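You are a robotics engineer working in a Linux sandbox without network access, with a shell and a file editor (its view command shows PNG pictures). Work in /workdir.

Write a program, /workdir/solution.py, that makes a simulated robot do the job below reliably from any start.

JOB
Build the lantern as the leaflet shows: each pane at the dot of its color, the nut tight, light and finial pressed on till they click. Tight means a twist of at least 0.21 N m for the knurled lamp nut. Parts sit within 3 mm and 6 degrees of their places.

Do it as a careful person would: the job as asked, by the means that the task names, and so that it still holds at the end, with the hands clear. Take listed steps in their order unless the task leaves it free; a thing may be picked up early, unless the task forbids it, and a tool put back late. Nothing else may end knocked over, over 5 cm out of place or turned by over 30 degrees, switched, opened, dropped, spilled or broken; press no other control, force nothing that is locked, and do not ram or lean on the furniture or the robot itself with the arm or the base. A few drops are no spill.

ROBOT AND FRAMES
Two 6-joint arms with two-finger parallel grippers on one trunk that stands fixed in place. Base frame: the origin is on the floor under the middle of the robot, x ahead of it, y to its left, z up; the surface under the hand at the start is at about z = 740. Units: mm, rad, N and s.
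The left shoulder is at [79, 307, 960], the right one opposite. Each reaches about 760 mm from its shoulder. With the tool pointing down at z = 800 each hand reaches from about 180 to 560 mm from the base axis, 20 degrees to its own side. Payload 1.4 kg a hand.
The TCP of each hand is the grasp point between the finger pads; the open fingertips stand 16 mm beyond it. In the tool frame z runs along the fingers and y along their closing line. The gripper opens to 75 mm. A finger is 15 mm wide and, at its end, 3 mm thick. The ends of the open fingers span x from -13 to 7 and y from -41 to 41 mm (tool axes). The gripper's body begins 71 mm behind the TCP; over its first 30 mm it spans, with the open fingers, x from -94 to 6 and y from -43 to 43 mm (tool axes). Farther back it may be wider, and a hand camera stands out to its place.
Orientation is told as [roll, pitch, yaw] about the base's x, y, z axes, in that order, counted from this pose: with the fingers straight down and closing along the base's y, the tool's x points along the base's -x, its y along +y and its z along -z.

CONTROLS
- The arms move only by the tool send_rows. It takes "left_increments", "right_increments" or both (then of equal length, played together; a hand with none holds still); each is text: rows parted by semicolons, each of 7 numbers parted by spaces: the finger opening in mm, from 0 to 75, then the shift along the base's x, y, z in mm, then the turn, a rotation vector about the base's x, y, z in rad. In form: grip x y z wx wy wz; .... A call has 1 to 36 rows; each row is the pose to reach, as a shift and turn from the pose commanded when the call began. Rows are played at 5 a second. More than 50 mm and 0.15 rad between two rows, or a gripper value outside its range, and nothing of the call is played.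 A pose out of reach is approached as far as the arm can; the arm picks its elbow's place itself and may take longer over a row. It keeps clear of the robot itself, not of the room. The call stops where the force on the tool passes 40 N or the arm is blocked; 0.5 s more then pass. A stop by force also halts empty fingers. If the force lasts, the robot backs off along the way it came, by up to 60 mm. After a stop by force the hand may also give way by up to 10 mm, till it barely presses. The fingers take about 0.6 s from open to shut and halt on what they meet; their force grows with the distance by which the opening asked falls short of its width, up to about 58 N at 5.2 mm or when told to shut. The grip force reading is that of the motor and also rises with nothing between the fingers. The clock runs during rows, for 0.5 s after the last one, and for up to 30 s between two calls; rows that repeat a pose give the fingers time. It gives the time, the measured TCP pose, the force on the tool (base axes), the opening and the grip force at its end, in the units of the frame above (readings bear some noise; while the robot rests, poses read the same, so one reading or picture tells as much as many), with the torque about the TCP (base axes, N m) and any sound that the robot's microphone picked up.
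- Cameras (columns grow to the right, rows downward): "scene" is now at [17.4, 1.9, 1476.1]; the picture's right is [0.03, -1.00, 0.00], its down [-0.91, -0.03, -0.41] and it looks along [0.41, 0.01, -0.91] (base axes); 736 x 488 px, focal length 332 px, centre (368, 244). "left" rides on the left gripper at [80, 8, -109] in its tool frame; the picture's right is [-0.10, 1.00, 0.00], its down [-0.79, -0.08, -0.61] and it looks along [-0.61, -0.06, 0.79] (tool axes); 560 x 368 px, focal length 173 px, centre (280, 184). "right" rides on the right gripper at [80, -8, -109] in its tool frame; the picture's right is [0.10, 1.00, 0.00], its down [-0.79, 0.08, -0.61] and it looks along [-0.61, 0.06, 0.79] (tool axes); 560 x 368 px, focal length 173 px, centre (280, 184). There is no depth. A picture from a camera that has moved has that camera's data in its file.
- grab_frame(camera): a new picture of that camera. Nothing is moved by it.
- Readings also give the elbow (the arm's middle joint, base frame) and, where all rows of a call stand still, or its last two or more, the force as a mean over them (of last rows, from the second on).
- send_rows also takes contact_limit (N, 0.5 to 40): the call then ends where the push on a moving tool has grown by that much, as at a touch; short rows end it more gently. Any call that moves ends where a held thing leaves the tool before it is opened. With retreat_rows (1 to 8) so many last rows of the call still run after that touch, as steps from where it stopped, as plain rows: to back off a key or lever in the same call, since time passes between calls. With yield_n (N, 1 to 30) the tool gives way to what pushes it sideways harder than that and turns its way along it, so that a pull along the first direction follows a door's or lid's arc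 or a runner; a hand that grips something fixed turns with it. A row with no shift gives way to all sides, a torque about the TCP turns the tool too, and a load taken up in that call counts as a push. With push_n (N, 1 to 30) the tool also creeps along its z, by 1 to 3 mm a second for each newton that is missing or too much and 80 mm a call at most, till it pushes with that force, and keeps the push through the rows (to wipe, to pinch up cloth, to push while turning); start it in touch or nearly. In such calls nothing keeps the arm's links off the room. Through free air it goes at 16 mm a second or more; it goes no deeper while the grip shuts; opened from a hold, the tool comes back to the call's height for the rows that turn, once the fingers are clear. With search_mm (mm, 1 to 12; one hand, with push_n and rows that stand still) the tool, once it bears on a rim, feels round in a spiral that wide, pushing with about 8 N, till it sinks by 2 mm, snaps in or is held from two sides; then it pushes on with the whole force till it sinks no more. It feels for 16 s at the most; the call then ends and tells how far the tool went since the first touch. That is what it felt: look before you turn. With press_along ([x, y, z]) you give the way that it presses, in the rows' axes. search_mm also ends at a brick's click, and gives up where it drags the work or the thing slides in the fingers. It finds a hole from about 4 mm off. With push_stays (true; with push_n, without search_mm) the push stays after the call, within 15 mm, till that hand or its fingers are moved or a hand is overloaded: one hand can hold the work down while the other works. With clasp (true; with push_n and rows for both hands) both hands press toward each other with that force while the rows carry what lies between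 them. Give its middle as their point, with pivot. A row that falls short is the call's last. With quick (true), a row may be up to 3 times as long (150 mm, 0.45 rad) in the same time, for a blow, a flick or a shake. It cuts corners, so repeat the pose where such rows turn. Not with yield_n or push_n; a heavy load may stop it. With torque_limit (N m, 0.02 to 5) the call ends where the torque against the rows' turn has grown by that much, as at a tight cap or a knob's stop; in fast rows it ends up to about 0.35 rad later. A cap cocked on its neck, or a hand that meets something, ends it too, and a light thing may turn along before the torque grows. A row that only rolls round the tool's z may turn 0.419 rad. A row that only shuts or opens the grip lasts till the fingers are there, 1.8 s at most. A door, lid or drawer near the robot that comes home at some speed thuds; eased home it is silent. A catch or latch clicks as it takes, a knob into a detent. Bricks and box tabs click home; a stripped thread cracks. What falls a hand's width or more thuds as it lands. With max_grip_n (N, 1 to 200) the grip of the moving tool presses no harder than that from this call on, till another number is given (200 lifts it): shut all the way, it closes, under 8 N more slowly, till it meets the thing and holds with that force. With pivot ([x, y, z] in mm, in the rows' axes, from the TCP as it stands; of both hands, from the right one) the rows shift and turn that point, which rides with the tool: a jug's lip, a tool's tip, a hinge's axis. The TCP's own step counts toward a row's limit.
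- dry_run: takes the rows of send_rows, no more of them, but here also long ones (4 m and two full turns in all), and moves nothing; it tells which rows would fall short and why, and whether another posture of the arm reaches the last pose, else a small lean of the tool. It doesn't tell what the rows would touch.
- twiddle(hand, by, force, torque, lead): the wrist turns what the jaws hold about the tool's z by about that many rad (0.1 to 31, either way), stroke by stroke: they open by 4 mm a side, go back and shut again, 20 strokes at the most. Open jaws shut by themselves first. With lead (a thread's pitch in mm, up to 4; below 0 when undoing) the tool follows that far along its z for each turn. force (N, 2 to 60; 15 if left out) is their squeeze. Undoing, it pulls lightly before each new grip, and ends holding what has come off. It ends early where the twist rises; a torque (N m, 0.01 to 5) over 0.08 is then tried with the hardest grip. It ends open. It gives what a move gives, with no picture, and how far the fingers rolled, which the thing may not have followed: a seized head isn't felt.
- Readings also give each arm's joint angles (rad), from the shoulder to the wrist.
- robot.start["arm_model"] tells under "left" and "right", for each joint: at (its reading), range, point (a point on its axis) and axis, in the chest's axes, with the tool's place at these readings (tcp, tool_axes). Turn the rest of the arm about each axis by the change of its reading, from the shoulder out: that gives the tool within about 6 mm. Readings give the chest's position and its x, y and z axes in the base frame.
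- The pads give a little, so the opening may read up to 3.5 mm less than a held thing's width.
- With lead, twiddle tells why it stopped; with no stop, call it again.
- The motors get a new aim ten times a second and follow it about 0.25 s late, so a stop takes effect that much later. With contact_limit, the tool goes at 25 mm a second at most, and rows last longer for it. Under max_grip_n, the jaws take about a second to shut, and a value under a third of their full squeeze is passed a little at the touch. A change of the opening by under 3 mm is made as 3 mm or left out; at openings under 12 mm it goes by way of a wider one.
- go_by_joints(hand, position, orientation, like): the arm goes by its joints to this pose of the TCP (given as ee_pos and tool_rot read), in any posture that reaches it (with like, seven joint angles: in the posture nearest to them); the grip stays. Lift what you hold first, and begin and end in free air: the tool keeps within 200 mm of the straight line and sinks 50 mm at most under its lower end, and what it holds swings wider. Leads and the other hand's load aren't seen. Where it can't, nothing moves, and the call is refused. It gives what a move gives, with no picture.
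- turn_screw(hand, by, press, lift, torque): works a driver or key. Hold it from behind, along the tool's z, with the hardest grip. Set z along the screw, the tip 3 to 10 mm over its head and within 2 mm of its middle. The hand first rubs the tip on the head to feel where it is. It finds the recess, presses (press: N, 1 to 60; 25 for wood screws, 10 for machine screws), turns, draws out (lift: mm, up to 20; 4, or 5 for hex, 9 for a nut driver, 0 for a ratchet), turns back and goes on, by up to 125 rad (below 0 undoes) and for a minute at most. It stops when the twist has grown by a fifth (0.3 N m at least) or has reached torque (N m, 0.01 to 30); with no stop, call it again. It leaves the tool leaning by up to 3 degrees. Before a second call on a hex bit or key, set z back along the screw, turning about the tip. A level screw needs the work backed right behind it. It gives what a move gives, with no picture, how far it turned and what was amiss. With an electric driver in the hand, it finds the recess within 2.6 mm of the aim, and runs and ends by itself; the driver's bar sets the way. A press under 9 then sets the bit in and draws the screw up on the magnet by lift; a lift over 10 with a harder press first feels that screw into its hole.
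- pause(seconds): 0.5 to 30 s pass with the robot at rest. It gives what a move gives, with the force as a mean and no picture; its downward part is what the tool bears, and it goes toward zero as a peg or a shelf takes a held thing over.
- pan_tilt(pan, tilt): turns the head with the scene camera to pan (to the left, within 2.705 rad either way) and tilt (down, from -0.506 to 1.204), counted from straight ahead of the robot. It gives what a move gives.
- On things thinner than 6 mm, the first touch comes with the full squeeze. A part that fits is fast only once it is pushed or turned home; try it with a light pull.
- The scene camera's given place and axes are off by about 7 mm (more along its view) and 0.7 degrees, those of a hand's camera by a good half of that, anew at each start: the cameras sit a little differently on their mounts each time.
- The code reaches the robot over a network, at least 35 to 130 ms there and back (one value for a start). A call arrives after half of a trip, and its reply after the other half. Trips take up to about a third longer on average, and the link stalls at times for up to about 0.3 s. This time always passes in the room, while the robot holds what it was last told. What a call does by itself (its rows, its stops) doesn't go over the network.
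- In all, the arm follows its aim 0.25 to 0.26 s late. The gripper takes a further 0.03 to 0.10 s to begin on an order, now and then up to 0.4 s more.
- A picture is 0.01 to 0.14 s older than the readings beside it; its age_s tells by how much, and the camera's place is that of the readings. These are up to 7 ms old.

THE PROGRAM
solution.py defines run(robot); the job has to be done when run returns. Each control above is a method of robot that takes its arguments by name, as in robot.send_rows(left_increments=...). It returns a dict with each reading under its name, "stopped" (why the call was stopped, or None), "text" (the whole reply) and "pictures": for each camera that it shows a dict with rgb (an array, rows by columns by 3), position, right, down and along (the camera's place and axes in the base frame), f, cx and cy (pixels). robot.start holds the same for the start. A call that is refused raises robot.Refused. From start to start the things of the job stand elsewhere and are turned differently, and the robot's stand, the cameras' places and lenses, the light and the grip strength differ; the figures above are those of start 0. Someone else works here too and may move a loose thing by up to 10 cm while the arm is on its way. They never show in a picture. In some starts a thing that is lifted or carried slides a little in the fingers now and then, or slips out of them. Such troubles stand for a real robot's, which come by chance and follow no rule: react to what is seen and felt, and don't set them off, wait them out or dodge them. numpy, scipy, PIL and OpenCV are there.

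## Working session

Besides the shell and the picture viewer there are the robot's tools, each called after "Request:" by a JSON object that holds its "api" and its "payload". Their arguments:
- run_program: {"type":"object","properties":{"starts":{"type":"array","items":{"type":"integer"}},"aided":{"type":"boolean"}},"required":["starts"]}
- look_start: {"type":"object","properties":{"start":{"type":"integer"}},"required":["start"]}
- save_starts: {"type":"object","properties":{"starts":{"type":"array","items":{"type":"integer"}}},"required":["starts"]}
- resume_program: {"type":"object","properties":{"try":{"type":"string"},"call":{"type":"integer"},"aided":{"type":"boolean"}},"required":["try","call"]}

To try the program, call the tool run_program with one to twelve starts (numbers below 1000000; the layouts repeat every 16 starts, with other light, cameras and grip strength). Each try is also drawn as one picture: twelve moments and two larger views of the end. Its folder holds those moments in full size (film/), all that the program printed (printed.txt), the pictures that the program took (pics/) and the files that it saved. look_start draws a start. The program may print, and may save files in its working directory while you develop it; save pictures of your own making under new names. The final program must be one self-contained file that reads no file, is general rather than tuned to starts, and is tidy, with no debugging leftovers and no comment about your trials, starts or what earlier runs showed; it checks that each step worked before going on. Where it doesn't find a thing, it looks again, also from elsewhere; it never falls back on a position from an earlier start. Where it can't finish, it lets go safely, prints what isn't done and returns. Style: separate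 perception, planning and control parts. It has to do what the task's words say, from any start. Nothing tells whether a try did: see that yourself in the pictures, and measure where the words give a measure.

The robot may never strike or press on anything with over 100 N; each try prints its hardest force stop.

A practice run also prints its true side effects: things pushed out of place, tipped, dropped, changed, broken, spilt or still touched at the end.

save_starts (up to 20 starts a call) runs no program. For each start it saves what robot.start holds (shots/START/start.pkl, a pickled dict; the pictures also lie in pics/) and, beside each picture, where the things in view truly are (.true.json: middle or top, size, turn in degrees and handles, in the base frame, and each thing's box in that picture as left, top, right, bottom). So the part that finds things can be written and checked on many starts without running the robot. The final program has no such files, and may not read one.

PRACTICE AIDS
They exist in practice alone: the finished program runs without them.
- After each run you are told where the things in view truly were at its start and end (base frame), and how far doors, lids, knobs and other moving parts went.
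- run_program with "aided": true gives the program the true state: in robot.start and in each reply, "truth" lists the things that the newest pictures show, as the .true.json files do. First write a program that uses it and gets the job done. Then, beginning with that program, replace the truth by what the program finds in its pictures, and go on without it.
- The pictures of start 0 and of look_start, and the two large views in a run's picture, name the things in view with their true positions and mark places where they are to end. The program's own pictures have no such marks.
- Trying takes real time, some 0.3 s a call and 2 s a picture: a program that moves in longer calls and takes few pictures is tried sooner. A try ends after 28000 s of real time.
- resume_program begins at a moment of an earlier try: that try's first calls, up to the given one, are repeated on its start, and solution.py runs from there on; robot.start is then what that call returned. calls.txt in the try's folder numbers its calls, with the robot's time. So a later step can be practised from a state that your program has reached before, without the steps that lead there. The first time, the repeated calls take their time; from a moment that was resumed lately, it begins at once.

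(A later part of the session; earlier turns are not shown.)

View /workdir/tmp/o.png

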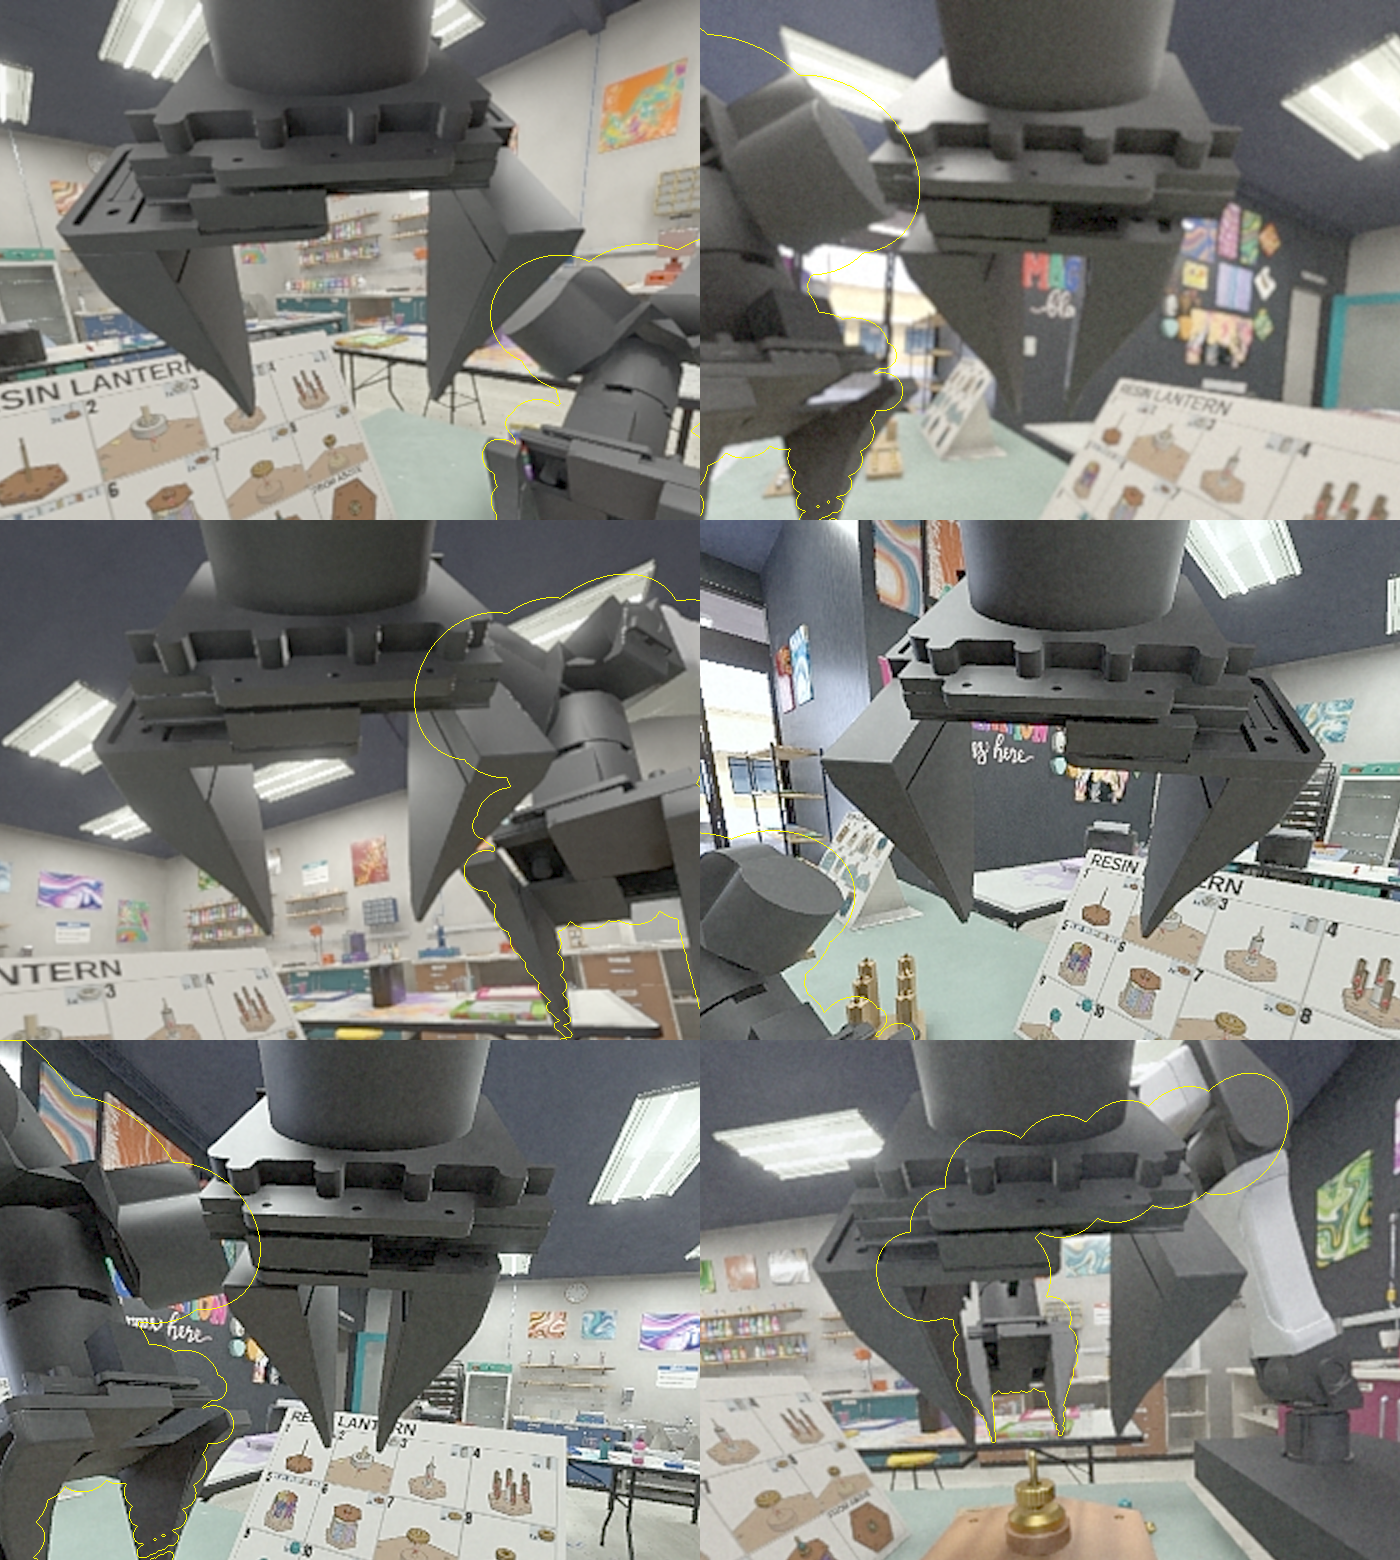

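```bash
cd /workdir; wc -l dev/p*.py; cat dev/p8_skills.py | head -c 29000
```

```text
   244 dev/p1_geom.py
   219 dev/p2_arm.py
   199 dev/p3_vision.py
   219 dev/p4_parts.py
   157 dev/p5_see.py
   200 dev/p5b_find.py
   442 dev/p6_plan.py
   206 dev/p7_control.py
   543 dev/p8_skills.py
   137 dev/p9_job.py
  2566 total


# =============================================================================
# Control, part 2: moving both arms, and looking about.
# =============================================================================

class Mover:
    """Takes the arms from one free pose to another."""

    SPEED = 235.0

    def __init__(self, link, world):
        self.link, self.world = link, world

    def try_go(self, goals, grips=None, landing=None):
        """Move one or both arms to their goals, at the same time where they can; tells whether there was a way."""
        grips = {arm: (grips or {}).get(arm, arm.grip) for arm in goals}
        gaps = {arm: arm.gap if arm.load else grips[arm] for arm in goals}
        routes = plan_routes(self.world, goals, gaps)
        if routes is None:
            return False
        rows = {arm: np.vstack([arm.still(2 * (arm.gap > gaps[arm] + 16)), arm.rows(legs, self.SPEED, arm is landing)])
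                for arm, legs in routes.items()}
        if len(rows) == 2:
            second = list(rows)[1]
            delay = least_delay(*(arm_balls(arm, rows[arm], gaps[arm], arm.carried) for arm in rows))
            rows[second] = np.vstack([second.still(delay), rows[second]])
        note('  go', [(arm.name, len(routes[arm]), len(rows[arm])) for arm in rows])
        for arm in rows:
            arm.drift = np.eye(4)
        self.link.play({arm: arm.track(rows[arm], grips[arm]) for arm in rows})
        return True

    def go(self, arm, tool, grip=None, work=None, spots=()):
        """Move an arm; tells whether the other one has gone to one of the spots meanwhile.

        work are the poses that the arm will need next: it lands, and the other arm makes room for them.
        """
        other, landing = self.world.other(arm), None if work is None else arm
        grips = {} if grip is None else {arm: grip}
        for spot in itertools.islice(spots, 3):
            if self.try_go({arm: tool} if np.allclose(spot, other.pose) else {other: spot, arm: tool}, grips, landing):
                return True
        needs = arm_balls(arm, arm.model.joints(np.array([tool] if work is None else work))[0], Hand.OPEN, arm.carried)
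        in_the_way = distances_between(needs, arm_balls(other, other.angles, other.gap, other.carried)).min() < 20
        if (in_the_way or not self.try_go({arm: tool}, grips, landing)) \
                and not self.try_go({other: rest_pose(other), arm: tool}, grips, landing):
            self.rest()
            if not self.try_go({arm: tool}, grips, landing):
                raise Trouble(f"there is no free way for the {arm.name} arm")
        return False

    def rest(self):
        """Take both arms out of the head camera's way."""
        away = [arm for arm in self.world.arms if length((arm.pose - rest_pose(arm))[:3, 3]) > 30]
        if away and not self.try_go({arm: rest_pose(arm) for arm in away}):
            raise Trouble("there is no free way to the rest poses")


class Scout:
    """Finds out where things are."""

    FOUND = {"pane rack": 0.2}
    SHOWS = 0.35

    def __init__(self, link, world, mover):
        self.link, self.world, self.mover = link, world, mover
        self.head_error = np.eye(4)
        self.views = []

    def survey(self):
        """Find the kit, and calibrate both arms on its base."""
        world = self.world
        for arm in world.arms:
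            fit = fit_mount(View(self.link.readings["pictures"][arm.name]), arm.side, arm.gap)
            arm.model.set_mount(fit.values, fit.covariance)
            note('mount', arm.name, fit.quality(), fit.values[:3])
        world.things.append(Thing("unseen", np.eye(4)))
        self.mover.rest()
        world.things.pop()
        groups = {kind: as_delivered(kind) for kind in LOOKS if kind not in ("post", "pane")}
        world.places += [thing.place for group in groups.values() for thing in group[1:]]
        base = groups["base"][0]
        self.find_base(base)
        world.things.append(Thing("leaflet", find_leaflet(self.views[0])))
        missing = [group for group in list(groups.values())[1:] if not self.identify(self.views[0], group, 1)]
        close = [view for arm in world.arms for view in self.calibrate(arm, base)]
        for group in missing:
            self.look_for(group, rests=1)
        self.match_panes(base, close[::3])
        return base

    def overview(self, pan=0.0):
        self.mover.rest()
        self.link.call("pan_tilt", pan=pan, tilt=1.15)
        view = self.link.picture("scene")
        view.pose = self.head_error @ view.pose
        return view

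    def find_base(self, base):
        """Find the base with the head camera, and by its size put that camera's height right."""
        for pan in (0.0, 0.5, -0.5):
            view = self.overview(pan)
            if self.identify(view, [base], 1):
                motion, _ = locate([view], [base], [], 2.0, spread=(4, 4, 15, 0.01, 0.01, 0.03))
                self.head_error = frame(-UP * ((motion @ base.pose)[2, 3] - base.pose[2, 3]))
                view.pose, base.pose = self.head_error @ view.pose, levelled(motion, base.pose) @ base.pose
                return self.keep(view)
        raise Trouble("the base is nowhere to be seen")

    def keep(self, view):
        self.views.append(view)
        seen = shows(view, SPOTS, self.world.standing())
        self.world.bare[seen] |= view.sample(view.colours.bare.astype(np.float32), view.project(SPOTS[seen])) > 0.5

    def calibrate(self, arm, base):
        """Look at the base in several postures, to learn where the arm truly is; gives the views."""
        views = []
        for _ in range(3):
            for tools in calibration_spots(arm, base):
                if len(tools) and self.world.room(arm, arm.model.joints(tools[0])[0], Hand.OPEN, others=World.NOBODY) > 20:
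                    self.mover.go(arm, tools[0])
                    view = arm.picture()
                    seen, quality = sight(view, base, self.world.standing(), (9 if len(views) < 2 else 4) * DEG)
                    miss = length((view.pose @ seen - base.pose)[:3, 3])
                    note('cal', arm.name, quality, difference(view.pose @ seen, base.pose))
                    if quality > 0.45 and miss < (70 if len(views) < 2 else 25):
                        arm.model.learn(view.angles, seen, base.pose)
                        view.pose = base.pose @ inverse(seen)
                        views.append(view)
            if len(views) >= 7:
                return views
            self.look_again(base)
        raise Trouble(f"the {arm.name} camera does not see the base well enough")

    def match_panes(self, base, views):
        """Note for each pane the dot of its colour."""
        world = self.world
        panes, dots = world.of_kind("pane"), dot_hues(views, base, world.standing())
        group, views = world.group(panes[0]), []
        for attempt in range(4):
            view = self.look_at(panes[2 + attempt].middle + UP * 50) if attempt else self.views[0]
            if view and set_right(view, group, world.standing())[1] > 0.25:
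                views.append(view)
                order, lead = match_hues(pane_hues(views, panes, world.standing()), dots)
                note('hues', pane_hues(views, panes, world.standing()) / DEG, dots / DEG, order, lead)
                if lead > 0.2:
                    break
        if not views:
            raise Trouble("the colours of the panes cannot be seen")
        for pane, dot in zip(panes, order):
            pane.dot = dot

    def look_at(self, point):
        """A close picture of a point by the nearer free hand, or None."""
        for arm in sorted(self.world.arms, key=lambda arm: length(point - arm.model.linkage.root)):
            for tool in itertools.islice(look_spots(self.world, arm, point), 0 if arm.load else 3):
                if self.mover.try_go({arm: tool}) or self.mover.try_go({self.world.other(arm): rest_pose(self.world.other(arm)), arm: tool}):
                    return arm.picture()
        return None

    def identify(self, view, group, rests=None):
        """Search one view for a group of things on the table, and note where it is; tells whether it was found."""
        world, thing = self.world, group[0]
        finds = weigh(search(view, group, world.standing(group), LOOKS[thing.kind][1][:rests]), thing)
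        note('search', thing.kind, [round(find.score, 2) for find in finds[:4]], finds[0].pose[:3, 3] if finds else '')
        if not finds or finds[0].score < self.FOUND.get(thing.kind, 0.3):
            return False
        move_all(group, finds[0].pose @ inverse(thing.pose))
        world.things += [member for member in group if member not in world.things]
        thing.place, thing.seated = None, False
        clear = view.focal < 250 and all(finds[0].score > find.score + 0.08 for find in finds[1:])
        thing.sure = clear or thing.kind not in ("finial", "post") or finds[0].score > 0.8
        return True

    def find_in_place(self, view, thing):
        """Check whether a part that got lost has dropped into a place near by."""
        world = self.world
        for place in world.places:
            if place.kind == thing.kind and world.is_free(place) and length((place.pose - thing.pose)[:2, 3]) < 30:
                landmarks, others = world.group(place.carrier), world.standing([thing])
                if set_right(view, landmarks, others)[1] > self.SHOWS:
                    lowest = np.clip((thing.pose - place.pose)[2, 3], NUT_SEAT - THREAD_START, 0)
                    pose, quality = fit_seated([view], Thing(thing.kind, place.pose), others,
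                                               place.hitches(lowest, place.entry + 2))
                    note('in place?', quality, (pose - place.pose)[:3, 3])
                    if quality > 0.45:
                        thing.pose, thing.place, thing.sure = pose, place, True
                        thing.seated = pose[2, 3] - place.pose[2, 3] < 2 and not HANDLING[thing.kind].clicks
                        return True
        return False

    def look_again(self, thing):
        """Find a part or a fixture that is not where it was believed to be."""
        thing.place, self.views = None, []
        self.look_for(self.world.group(thing), thing.middle)

    def look_for(self, group, near=None, rests=None):
        """Search the table for a group of things, first where it is likeliest."""
        world, thing = self.world, group[0]
        chance = np.ones(len(SPOTS)) if near is None else 0.003 + np.exp(-((SPOTS - near)[:, :2] ** 2).sum(axis=1) / 90 ** 2)
        chance *= world.clearance(SPOTS + UP * 5, group) > 5
        neighbours, taken = cdist(SPOTS, SPOTS) < 110, len(self.views)
        for index in range(taken + 14):
            if index >= taken:
                point = SPOTS[np.argmax((neighbours @ chance) * (chance > 0.1 * chance.max()) + chance)]
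                from_head = near is not None and index == (0 if thing.shape.radius > 70 else 2)
                view = self.overview() if from_head else self.look_at(point)
                chance[np.linalg.norm(SPOTS - point, axis=1) < 50] *= 1.0 if from_head else 0.1
                if view is None:
                    continue
                self.keep(view)
            view = self.views[min(index, len(self.views) - 1)]
            if near is not None and self.find_in_place(view, thing) or self.identify(view, group, rests):
                if thing.sure or near is None:
                    return
                chance = 0.003 + np.exp(-((SPOTS - thing.middle)[:, :2] ** 2).sum(axis=1) / 40 ** 2)
                continue
            things, points = world.standing(group), SPOTS + UP * 5
            from_afar = np.linalg.norm(points - view.pose[:3, 3], axis=1) > 330
            chance *= np.where(patches(view, thing.kind, things, points), np.where(from_afar, 30.0, 0.3),
                               np.where(shows(view, points, things), 0.02, 1.0))
        raise Trouble(f"the {thing.kind} is nowhere to be seen")


# =============================================================================
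# Control, part 3: fitting parts. While one hand works, the other one's camera watches from the side.
# =============================================================================

class Fitter:
    """Picks parts and sets them in their places."""

    SHOWS = 0.3
    ABOVE = 3.5
    TRIES = 7

    def __init__(self, link, world, mover):
        self.link, self.world, self.mover = link, world, mover
        self.watched = False

    @staticmethod
    def lose(thing):
        thing.sure, thing.hints = False, [hint for hint in thing.hints if hint.score < 0] + [Find(-0.2, thing.pose)]
        raise Trouble(f"the {thing.kind} is not where it was")

    def aim(self, arm, thing, radius):
        """Look at a thing from the hand above it, and put its pose and the arm's drift right."""
        view, things, group = arm.picture(), self.world.standing(), self.world.group(thing)
        view.pose = arm.drift @ view.pose
        round_one = len(group) == 1 and lean_of(thing.pose) < 0.3 and HANDLING[thing.kind].turns > 6
        turn = 0.0 if round_one else min(0.4 * radius / group[0].shape.radius, 0.25)
        dump('aim', self.world, arm, [view], thing=thing, radius=radius)
        motion, fit = locate([view], group, things, radius, turn, (3, 3, 2, 0.004, 0.004, 0.08))
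        note('aim', thing.kind, fit.quality(), fit.counts, difference(motion @ thing.pose, thing.pose))
        if fit.quality() < (self.SHOWS if radius > 10 else 0.6 * self.SHOWS):
            if radius < 10 and fit.counts.sum() < 20:
                return
            self.lose(group[0])
        level = levelled(motion, group[0].pose)
        move_all(group, level)
        arm.drift, view.pose = level @ inverse(motion) @ arm.drift, level @ inverse(motion) @ view.pose
        if len(group) > 1:
            motion, fit = locate([view], [thing], things, 2.0, spread=(1, 1, 0.5, 0.015, 0.015, 0.03))
            note('  own', fit.quality(), fit.counts, difference(motion @ thing.pose, thing.pose))
            if fit.quality() > 0.7 * self.SHOWS:
                thing.pose = motion @ thing.pose
            elif radius > 10 and fit.counts.sum() > 20:
                self.lose(thing)

    def take(self, move, lift):
        """Close the hand on a part, with room above to lift it by so much."""
        arm, thing, grip = move.arm, move.thing, move.grip
        self.mover.go(arm, shifted(move.tool, UP * HOVER), opening(grip), column(move.tool, lift, 50))
        self.watched = False
        grasp = inverse(thing.pose) @ move.tool
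        for radius, height in ((14.0, 9.0), (4.0, 0.0)):
            self.aim(arm, thing, radius)
            arm.come_down(shifted(inverse(arm.drift) @ thing.pose @ grasp, UP * height))
        miss = apply(inverse(arm.drift @ arm.pose) @ thing.pose @ grasp, Hand.PINCH) - Hand.PINCH
        arm.send(arm.still(2), 0, max_grip_n=HANDLING[thing.kind].squeeze)
        note('shut', miss, brief(arm))
        if not max(1.2, grip.width - 5) < arm.gap < grip.width + 3:
            self.lose(thing)
        arm.load, arm.width, arm.in_tool = thing, arm.gap, shifted(inverse(grip.pose), miss * (1, 0, 1))
        thing.place, thing.seated, thing.hints = None, False, []

    def carry(self, move):
        """Bring a part to its place, set it in and let go."""
        lift = lift_for(move.thing)
        self.take(move, lift)
        move.thing.presses = 0
        move.arm.rise(lift)
        self.put(move)

    def put(self, move):
        arm, place, other = move.arm, move.place, self.world.other(move.arm)
        tool = place.pose @ move.spin @ inverse(arm.in_tool)
        spots = watch_spots(self.world, arm, tool, place) if place.carrier else ()
        self.watched = self.mover.go(arm, shifted(tool, UP * (place.entry + 15)), None,
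                                     column(tool, place.entry + 25, 50), spots)
        clicks = self.link.clicks
        if place.carrier:
            self.watched = self.watched or self.watch_from(other, spots)
            self.insert(move, spots)
            if HANDLING[place.kind].clicks or self.offset(move)[2] > 2.5:
                arm.press((6, 10, 14, 18) if HANDLING[place.kind].clicks else (8,), clicks)
        else:
            arm.lower(30)
        self.release(move, self.link.clicks > clicks)

    def press_home(self, move):
        """Take hold of a part that is in its place but not home, and press it down."""
        clicks = self.link.clicks
        self.take(move, HOVER)
        move.thing.presses += 1
        move.arm.press((10, 15, 20, 25, 30) if HANDLING[move.thing.kind].clicks else (8, 14), clicks)
        self.release(move, self.link.clicks > clicks)

    def release(self, move, clicked=False):
        """Let go of the held part at its place, and see whether it sits there."""
        arm, thing, place = move.arm, move.thing, move.place
        thing.pose = place.pose @ move.spin
        thing.place, thing.sure = (place, True) if place.carrier else (None, False)
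        arm.open(arm.gap + 16)
        arm.rise(HOVER)
        if place.carrier and HANDLING[thing.kind].clicks:
            note('clicked', clicked, clicked and self.seat_gap(arm, Thing(thing.kind, thing.pose), place))
            thing.seated = clicked or self.seat_gap(arm, thing, place) < 1.2 * thing.presses > 0
        elif place.carrier:
            thing.seated = self.seat_gap(arm, thing, place) < 2

    def withdraw(self, move):
        """Take the hand up, with its part unless that has slipped out, is safely in or is stuck."""
        arm = move.arm
        if arm.load and arm.holds:
            if self.is_in(move):
                return self.release(move)
            if not arm.rise(np.clip(move.place.entry + 25 - self.offset(move)[2], HOVER, 200), contact_limit=22):
                return
        if arm.load:
            arm.load.pose, arm.load.sure = arm.load_pose, False
        if not arm.grip:
            arm.open(arm.gap + 16)
        arm.rise(HOVER)

    def watch_from(self, watcher, spots, away=0.0):
        """Take the watching hand to the next of the spots that lies so far away; tells whether it got to one."""
        spots = (spot for spot in spots if length((spot - watcher.pose)[:3, 3]) >= away)
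        return any(self.mover.try_go({watcher: spot}) for spot in itertools.islice(spots, 6))

    def pictures(self, arm):
        views = [arm.picture()]
        if self.watched:
            views.append(self.world.other(arm).picture())
            views[1].blockers.append((Hand.shape(arm.side, round(arm.gap)), inverse(views[1].pose) @ views[0].tool, 2.0))
        return views

    def measure(self, move, slide=2.5):
        """See how the held part stands to its fixture, and put both and the arm's drift right."""
        arm, landmarks, views = move.arm, self.world.group(move.place.carrier), self.pictures(move.arm)
        dump('measure', self.world, arm, views, landmarks=landmarks, slide=slide)
        for slide in (slide, 14.0):
            seen = fit_load(views, move.thing.kind, arm.in_tool, arm.model.mount(), landmarks, self.world.standing(), slide)
            note('  measure', seen.part, seen.marks, 'slid', difference(seen.slid @ landmarks[0].pose, landmarks[0].pose)[[0, 1, 5]],
                 'dG', difference(seen.in_tool, arm.in_tool), 'drift', difference(seen.tool, views[0].tool)[:3])
            if seen.marks < 0.8 * self.SHOWS:
                self.lose(landmarks[0])
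            if seen.part > self.SHOWS:
                move_all(landmarks, levelled(seen.slid, landmarks[0].pose))
                arm.in_tool, arm.drift = seen.in_tool, seen.tool @ inverse(views[0].tool)
                return
        raise Trouble(f"the {move.thing.kind} has shifted in the hand")

    @staticmethod
    def offset(move):
        """How far the held part's tip is from where it is to end."""
        return apply(move.arm.load_pose, move.place.tip) - apply(move.place.pose, move.place.tip)

    def align(self, move, gate, bias, tries=4):
        """Bring the held part just over a gate, till it is seen to be in line with it."""
        arm = move.arm
        for attempt in range(tries):
            above = UP * (gate.height + self.ABOVE) + bias
            goal, miss = shifted(move.place.pose @ move.spin, above), self.offset(move) - above
            turn = length(difference(goal, arm.load_pose)[3:])
            note('align', round(gate.height), miss, difference(arm.load_pose, goal)[3:] / DEG)
            if max(length(miss[:2]) / gate.tolerance, turn / DEG / max(1.0, gate.tolerance)) < 1 + attempt / tries \
                    and 1.5 - self.ABOVE < miss[2] < 15:
                return
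            arm.settle(inverse(arm.drift) @ goal @ inverse(arm.in_tool), apply(arm.in_tool, move.place.tip),
                       0.8 * gate.tolerance)
            self.measure(move)

    def is_in(self, move):
        offset = self.offset(move)
        return move.place.carrier and offset[2] < move.place.safe and length(offset[:2]) < 3

    def insert(self, move, spots):
        """Lower the held part from gate to gate till it is safely in.

        Where it is blocked the hand feels about, and if that fails lines it up anew over the gate.
        Later the watcher looks from elsewhere, and at last the aim is varied a little.
        """
        arm, place = move.arm, move.place
        gate, blocks = place.gates[0], 0
        self.measure(move, 6.0)
        while blocks < self.TRIES:
            self.align(move, gate, heading(2.4 * blocks) * 0.8 * (blocks > 2))
            below = next((other for other in place.gates if other.height < gate.height), None)
            end = below.height + self.ABOVE if below else -2.0
            arm.lower(self.offset(move)[2] - end)
            note('sank', self.offset(move), brief(arm))
            if self.offset(move)[2] > max(end + 3, place.safe):
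                arm.send(arm.still(3), search_mm=4, **arm.pushing(5))
                note('felt', self.offset(move), brief(arm))
                arm.lower(self.offset(move)[2] - end)
            if not self.is_in(move) or self.offset(move)[2] > 2.5:
                self.measure(move)
            height = self.offset(move)[2]
            note('at', self.offset(move))
            if self.is_in(move):
                return
            if below and height < end + 3:
                gate = below
                continue
            blocks += 1
            gate = min((other for other in place.gates if other.height > height - 3), default=place.gates[0])
            note('blocked', blocks, gate)
            if height < gate.height - 3:
                arm.rise(gate.height - height, 50.0)
            if blocks == 2 and self.watch_from(self.world.other(arm), spots, 120.0):
                self.watched = True
                self.measure(move)
        raise Trouble(f"the {move.thing.kind} does not go in")

    def seat_gap(self, arm, thing, place):
        """How far above its seat a part is seen after it was let go."""
        things = [other for other in self.world.standing() if other.place is not place]
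        landmarks = [other for other in self.world.group(place.carrier) if other in things]
        views = self.pictures(arm)
        dump('seat', self.world, arm, views, thing=thing, landmarks=landmarks)
        views = [view for view in views if set_right(view, landmarks, things + [thing])[1] > 0.8 * self.SHOWS]
        if not views:
            self.lose(landmarks[0])
        pose, quality = fit_seated(views, thing, things, place.hitches(0, place.safe + 5))
        note('seat', thing.kind, len(views), quality, difference(pose, thing.pose))
        if quality < 0.7 * self.SHOWS:
            self.lose(thing)
        gap = pose[2, 3] - thing.pose[2, 3]
        if gap > 2:
            thing.pose = pose
        return gap


class Screwer:
    """Turns the nut down its thread stroke by stroke, and tightens it. Headings are those of the tool about the rod."""

    GAP = 48.0
    SNUG, TIGHT = 0.15, 0.3

    def __init__(self, world, mover, nut):
        self.world, self.mover, self.nut = world, mover, nut
        self.strokes = plan_strokes(world, nut)
        if self.strokes is None:
            raise Trouble("no hand can turn the nut")
        self.arm, self.start, self.heading = self.strokes.arm, self.strokes.high - 0.2, self.strokes.door
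        self.bias = np.zeros(3)
        note('strokes', self.arm.name, np.array(self.strokes[2:]) / DEG)

    def tool_at(self, angle, lift=0.0):
        return inverse(self.arm.drift) @ upright(self.nut.pose[:3, 3] + UP * lift, angle) @ self.strokes.grip

    def arc(self, first, last, step, lift=0.0):
        count = max(1, math.ceil(abs(last - first) / step))
        return np.array([self.tool_at(angle, lift) for angle in np.linspace(first, last, count + 1)[1:]])

    def swing(self, tools, bias=0.0):
        """Open the fingers and go quickly round the rod."""
        tools[:, :3, 3] += np.linspace(0, 2, len(tools)).clip(0, 1)[:, None] * bias
        rows = self.arm.model.joints(tools)[0]
        self.arm.send(np.vstack([self.arm.still(1), rows, rows[-1]]), self.GAP, quick=True)

    def look(self):
        """Put the arm's drift and the nut's height right."""
        arm, nut, things = self.arm, self.nut, self.world.standing()
        view, landmarks = arm.picture(), self.world.group(nut)
        view.pose = arm.drift @ view.pose
        dump('screw', self.world, arm, [view], landmarks=landmarks)
        motion, quality = set_right(view, landmarks, things)
        if quality < Fitter.SHOWS:
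            Fitter.lose(landmarks[0])
        arm.drift = motion @ arm.drift
        nut.pose = shifted(nut.pose, UP * 0.5 * (fit_seated([view], nut, things, np.outer((-1, -0.5, 0, 0.5, 1), UP))[0] - nut.pose)[2, 3])
        note('  look', quality, 'nut', nut.pose[2, 3] - BASE_TOP, 'drift', difference(arm.drift @ arm.pose, arm.pose))

    def wind_up(self):
        """Go a little past the start of the stroke and come forward to it, till the nut is seen between the pads."""
        high = self.strokes.high
        for attempt in range(4):
            learning = attempt == 0 and self.heading < self.start - 2
            self.swing(np.concatenate([self.arc(self.heading, high, 0.36, 3.0), [self.tool_at(high, 3.0)],
                                       self.arc(high, self.start, 0.07)]), self.bias * learning)
            self.heading = self.start
            self.look()
            miss = apply(self.tool_at(self.start), Hand.PINCH) - apply(self.arm.pose, Hand.PINCH)
            note('  swung', miss)
            self.bias += 0.8 * miss * learning
            if length(miss[:2]) < 2 and abs(miss[2]) < 1.3:
                break

    def stroke(self, snug):
        """Grip the nut and turn it, pressing a little; tells whether the twist ended it."""
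        arm, tool = self.arm, self.arm.pose
        before = arm.reading("ft_torque")
        rows = arm.model.joints(self.arc(self.start, self.strokes.low, 0.06 if snug else 0.14))[0][:32]
        stopped = arm.send(np.vstack([arm.still(1), rows]), 0, max_grip_n=58, **arm.pushing(8 if snug else 3),
                           torque_limit=self.TIGHT if snug else self.SNUG)
        self.heading += wrap(difference(arm.pose, tool)[5] + 2) - 2
        note('stroke', snug, stopped, (self.start - self.heading) / DEG, before, brief(arm))
        if arm.gap < HANDLING["nut"].width - 5:
            Fitter.lose(self.nut)
        return stopped

    def screw_home(self):
        arm, nut, door = self.arm, self.nut, self.strokes.door
        arm.drift = np.eye(4)
        sweep = self.arc(self.strokes.low - 0.1, self.strokes.high, 0.4)
        self.mover.go(arm, self.tool_at(door, HOVER), self.GAP, np.concatenate([sweep, [self.tool_at(door, HOVER)]]))
        self.look()
        arm.come_down(self.tool_at(door, 3.0))
        seat, snug, tight, run = BASE_TOP + NUT_SEAT, False, False, 0.0
        while not tight and run < THREAD_START - NUT_SEAT + 4 * PITCH:
            self.wind_up()
            stopped = self.stroke(snug)
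            advance = PITCH * (self.start - self.heading) / (2 * math.pi)
            run += max(advance, 0.2)
            nut.pose[2, 3] = max(seat, nut.pose[2, 3] - advance)
            tight = snug and stopped and nut.pose[2, 3] < seat + 1.5
            snug = stopped or (snug and nut.pose[2, 3] < seat + 0.5)
        self.swing(self.arc(self.heading, door, 0.36, 3.0))
        arm.rise(HOVER)
        if not tight:
            raise Trouble("the nut does not come tight")
```

```bash
cd /workdir; cat dev/p8_skills.py | tail -c +29001; cat dev/p9_job.py
```

```text
# =============================================================================
# The job.
# =============================================================================

class Job:
    """Builds the lantern step by step, and gets over what goes wrong on the way."""

    PATIENCE = 6

    def __init__(self, robot):
        self.link = Link(robot)
        self.world = World([Arm(self.link, name) for name in SIDES])
        self.mover = Mover(self.link, self.world)
        self.scout = Scout(self.link, self.world, self.mover)
        self.fitter = Fitter(self.link, self.world, self.mover)
        self.steps, self.nut_tight = [], False
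        self.move = NO_MOVE

    def prepare(self):
        self.steps = leaflet_steps(self.scout.survey())
        self.world.places += [place for places in self.steps for place in places]

    def build(self):
        for places in self.steps:
            self.persist(lambda: self.fill(places))
            if places[0].kind == "nut":
                self.persist(lambda: self.tighten(places))
            print(f"done: {places[0].kind}")

    def persist(self, work):
        """Do a piece of work; after a trouble, draw back and go on from how things then stand."""
        for attempt in range(self.PATIENCE):
            try:
                if attempt:
                    self.draw_back()
                return work()
            except Trouble as trouble:
                note('TROUBLE', trouble)
                checkpoint(self, 'trouble')
                print(f"trouble: {trouble}")
        raise Trouble("too many troubles at one step")

    def draw_back(self):
        """Lift the working hand clear, find what got lost, and put down what is still held."""
        world, arm = self.world, self.move.arm
        if arm:
            self.fitter.withdraw(self.move)
        for thing in world.standing():
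            if not thing.sure and thing.kind != "finial":
                self.scout.look_again(thing)
        if arm and arm.load:
            self.put_aside(arm)

    def put_aside(self, arm):
        """Set the held part in a rack or on the table, to take it anew."""
        world, thing = self.world, arm.load
        racks = [place for place in world.places
                 if place.kind == thing.kind and place.carrier.kind in RACKS and world.is_free(place)]
        for place in racks + table_places(world, thing, arm.pose[:3, 3]):
            tool = Reach(world, arm, thing, place.pose, place.entry + 25, [self.move.grip]).best(0)[1]
            if tool is not None:
                self.move = self.move._replace(place=place, spin=inverse(place.pose) @ tool @ inverse(self.move.grip.pose))
                return self.fitter.put(self.move)
        raise Trouble(f"there is no room to put the {thing.kind} down")

    def fill(self, places):
        for _ in range(4 * len(places) + 1):
            if all(map(self.world.is_filled, places)):
                return
            checkpoint(self)
            self.move, action = self.next_move(places)
            note('MOVE', action.__name__, self.move.thing.kind, self.move.arm.name, self.move.cost, 'tilt', math.acos(-self.move.grip.pose[2, 2]) / DEG,
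                 'from', self.move.thing.pose[:3, 3], 'to', self.move.place.pose[:3, 3], 'stage' * (self.move.place is not self.move.aim), 'clock', self.link.readings.get('clock'))
            action(self.move)
        raise Trouble(f"the {places[0].kind} does not get to its place")

    def next_move(self, places):
        """What to do next toward filling these places: a move, and the skill that makes it."""
        world, kind = self.world, places[0].kind
        for thing in world.of_kind(kind):
            if not thing.sure:
                self.scout.look_again(thing)
        wanted = [place for place in places if not world.is_filled(place)]
        things = [thing for thing in world.of_kind(kind) if thing.place in wanted or thing.place not in places]
        astray = [thing for thing in things if thing.place in places]
        if self.move.aim in wanted and self.move.thing.place is self.move.place is not self.move.aim:
            things, wanted = [self.move.thing], [self.move.aim]
        elif astray:
            thing, things = astray[0], astray[:1]
            if thing.dot == thing.place.dot and thing.presses < 1 + HANDLING[kind].clicks \
                    and (thing.pose - thing.place.pose)[2, 3] < thing.place.safe and (move := plan_press(world, thing)).arm:
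                return move, self.fitter.press_home
        wanted = [place for place in wanted if any(thing.dot == place.dot and (thing.place is place or world.is_free(place))
                                                   for thing in things)]
        spare = [place for place in world.places if place.kind == kind and world.is_free(place)]
        move = plan_move(world, things, wanted, spare) if wanted else NO_MOVE
        if not move.arm:
            raise Trouble(f"no hand can bring a {kind} to its place")
        return move, self.fitter.carry

    def tighten(self, places):
        self.fill(places)
        checkpoint(self)
        screwer = Screwer(self.world, self.mover, self.world.of_kind("nut")[0])
        self.move = NO_MOVE._replace(arm=screwer.arm)
        screwer.screw_home()
        self.nut_tight = True

    def finish(self):
        """Let go of whatever is held, take the hands away, and say what is not done."""
        for ending in (self.let_go, self.mover.rest):
            try:
                ending()
            except Trouble as trouble:
                print(f"trouble: {trouble}")
        undone = [place.kind for places in self.steps for place in places if not self.world.is_filled(place)]
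        undone += ["tightening the nut"] * (not self.nut_tight) if self.steps else ["everything"]
        print("not done: " + ", ".join(undone) if undone else "the lantern is built")

    def let_go(self):
        for arm in self.world.arms:
            if arm.load:
                arm.lower(min(arm.load_pose[2, 3] - TABLE, 175))
                arm.open(arm.gap + 16)
                arm.rise(2 * HOVER)


def run(robot):
    job = Job(robot)
    try:
        job.prepare()
        job.build()
    except Exception as error:
        print(f"stopped: {error}")
    job.finish()
```

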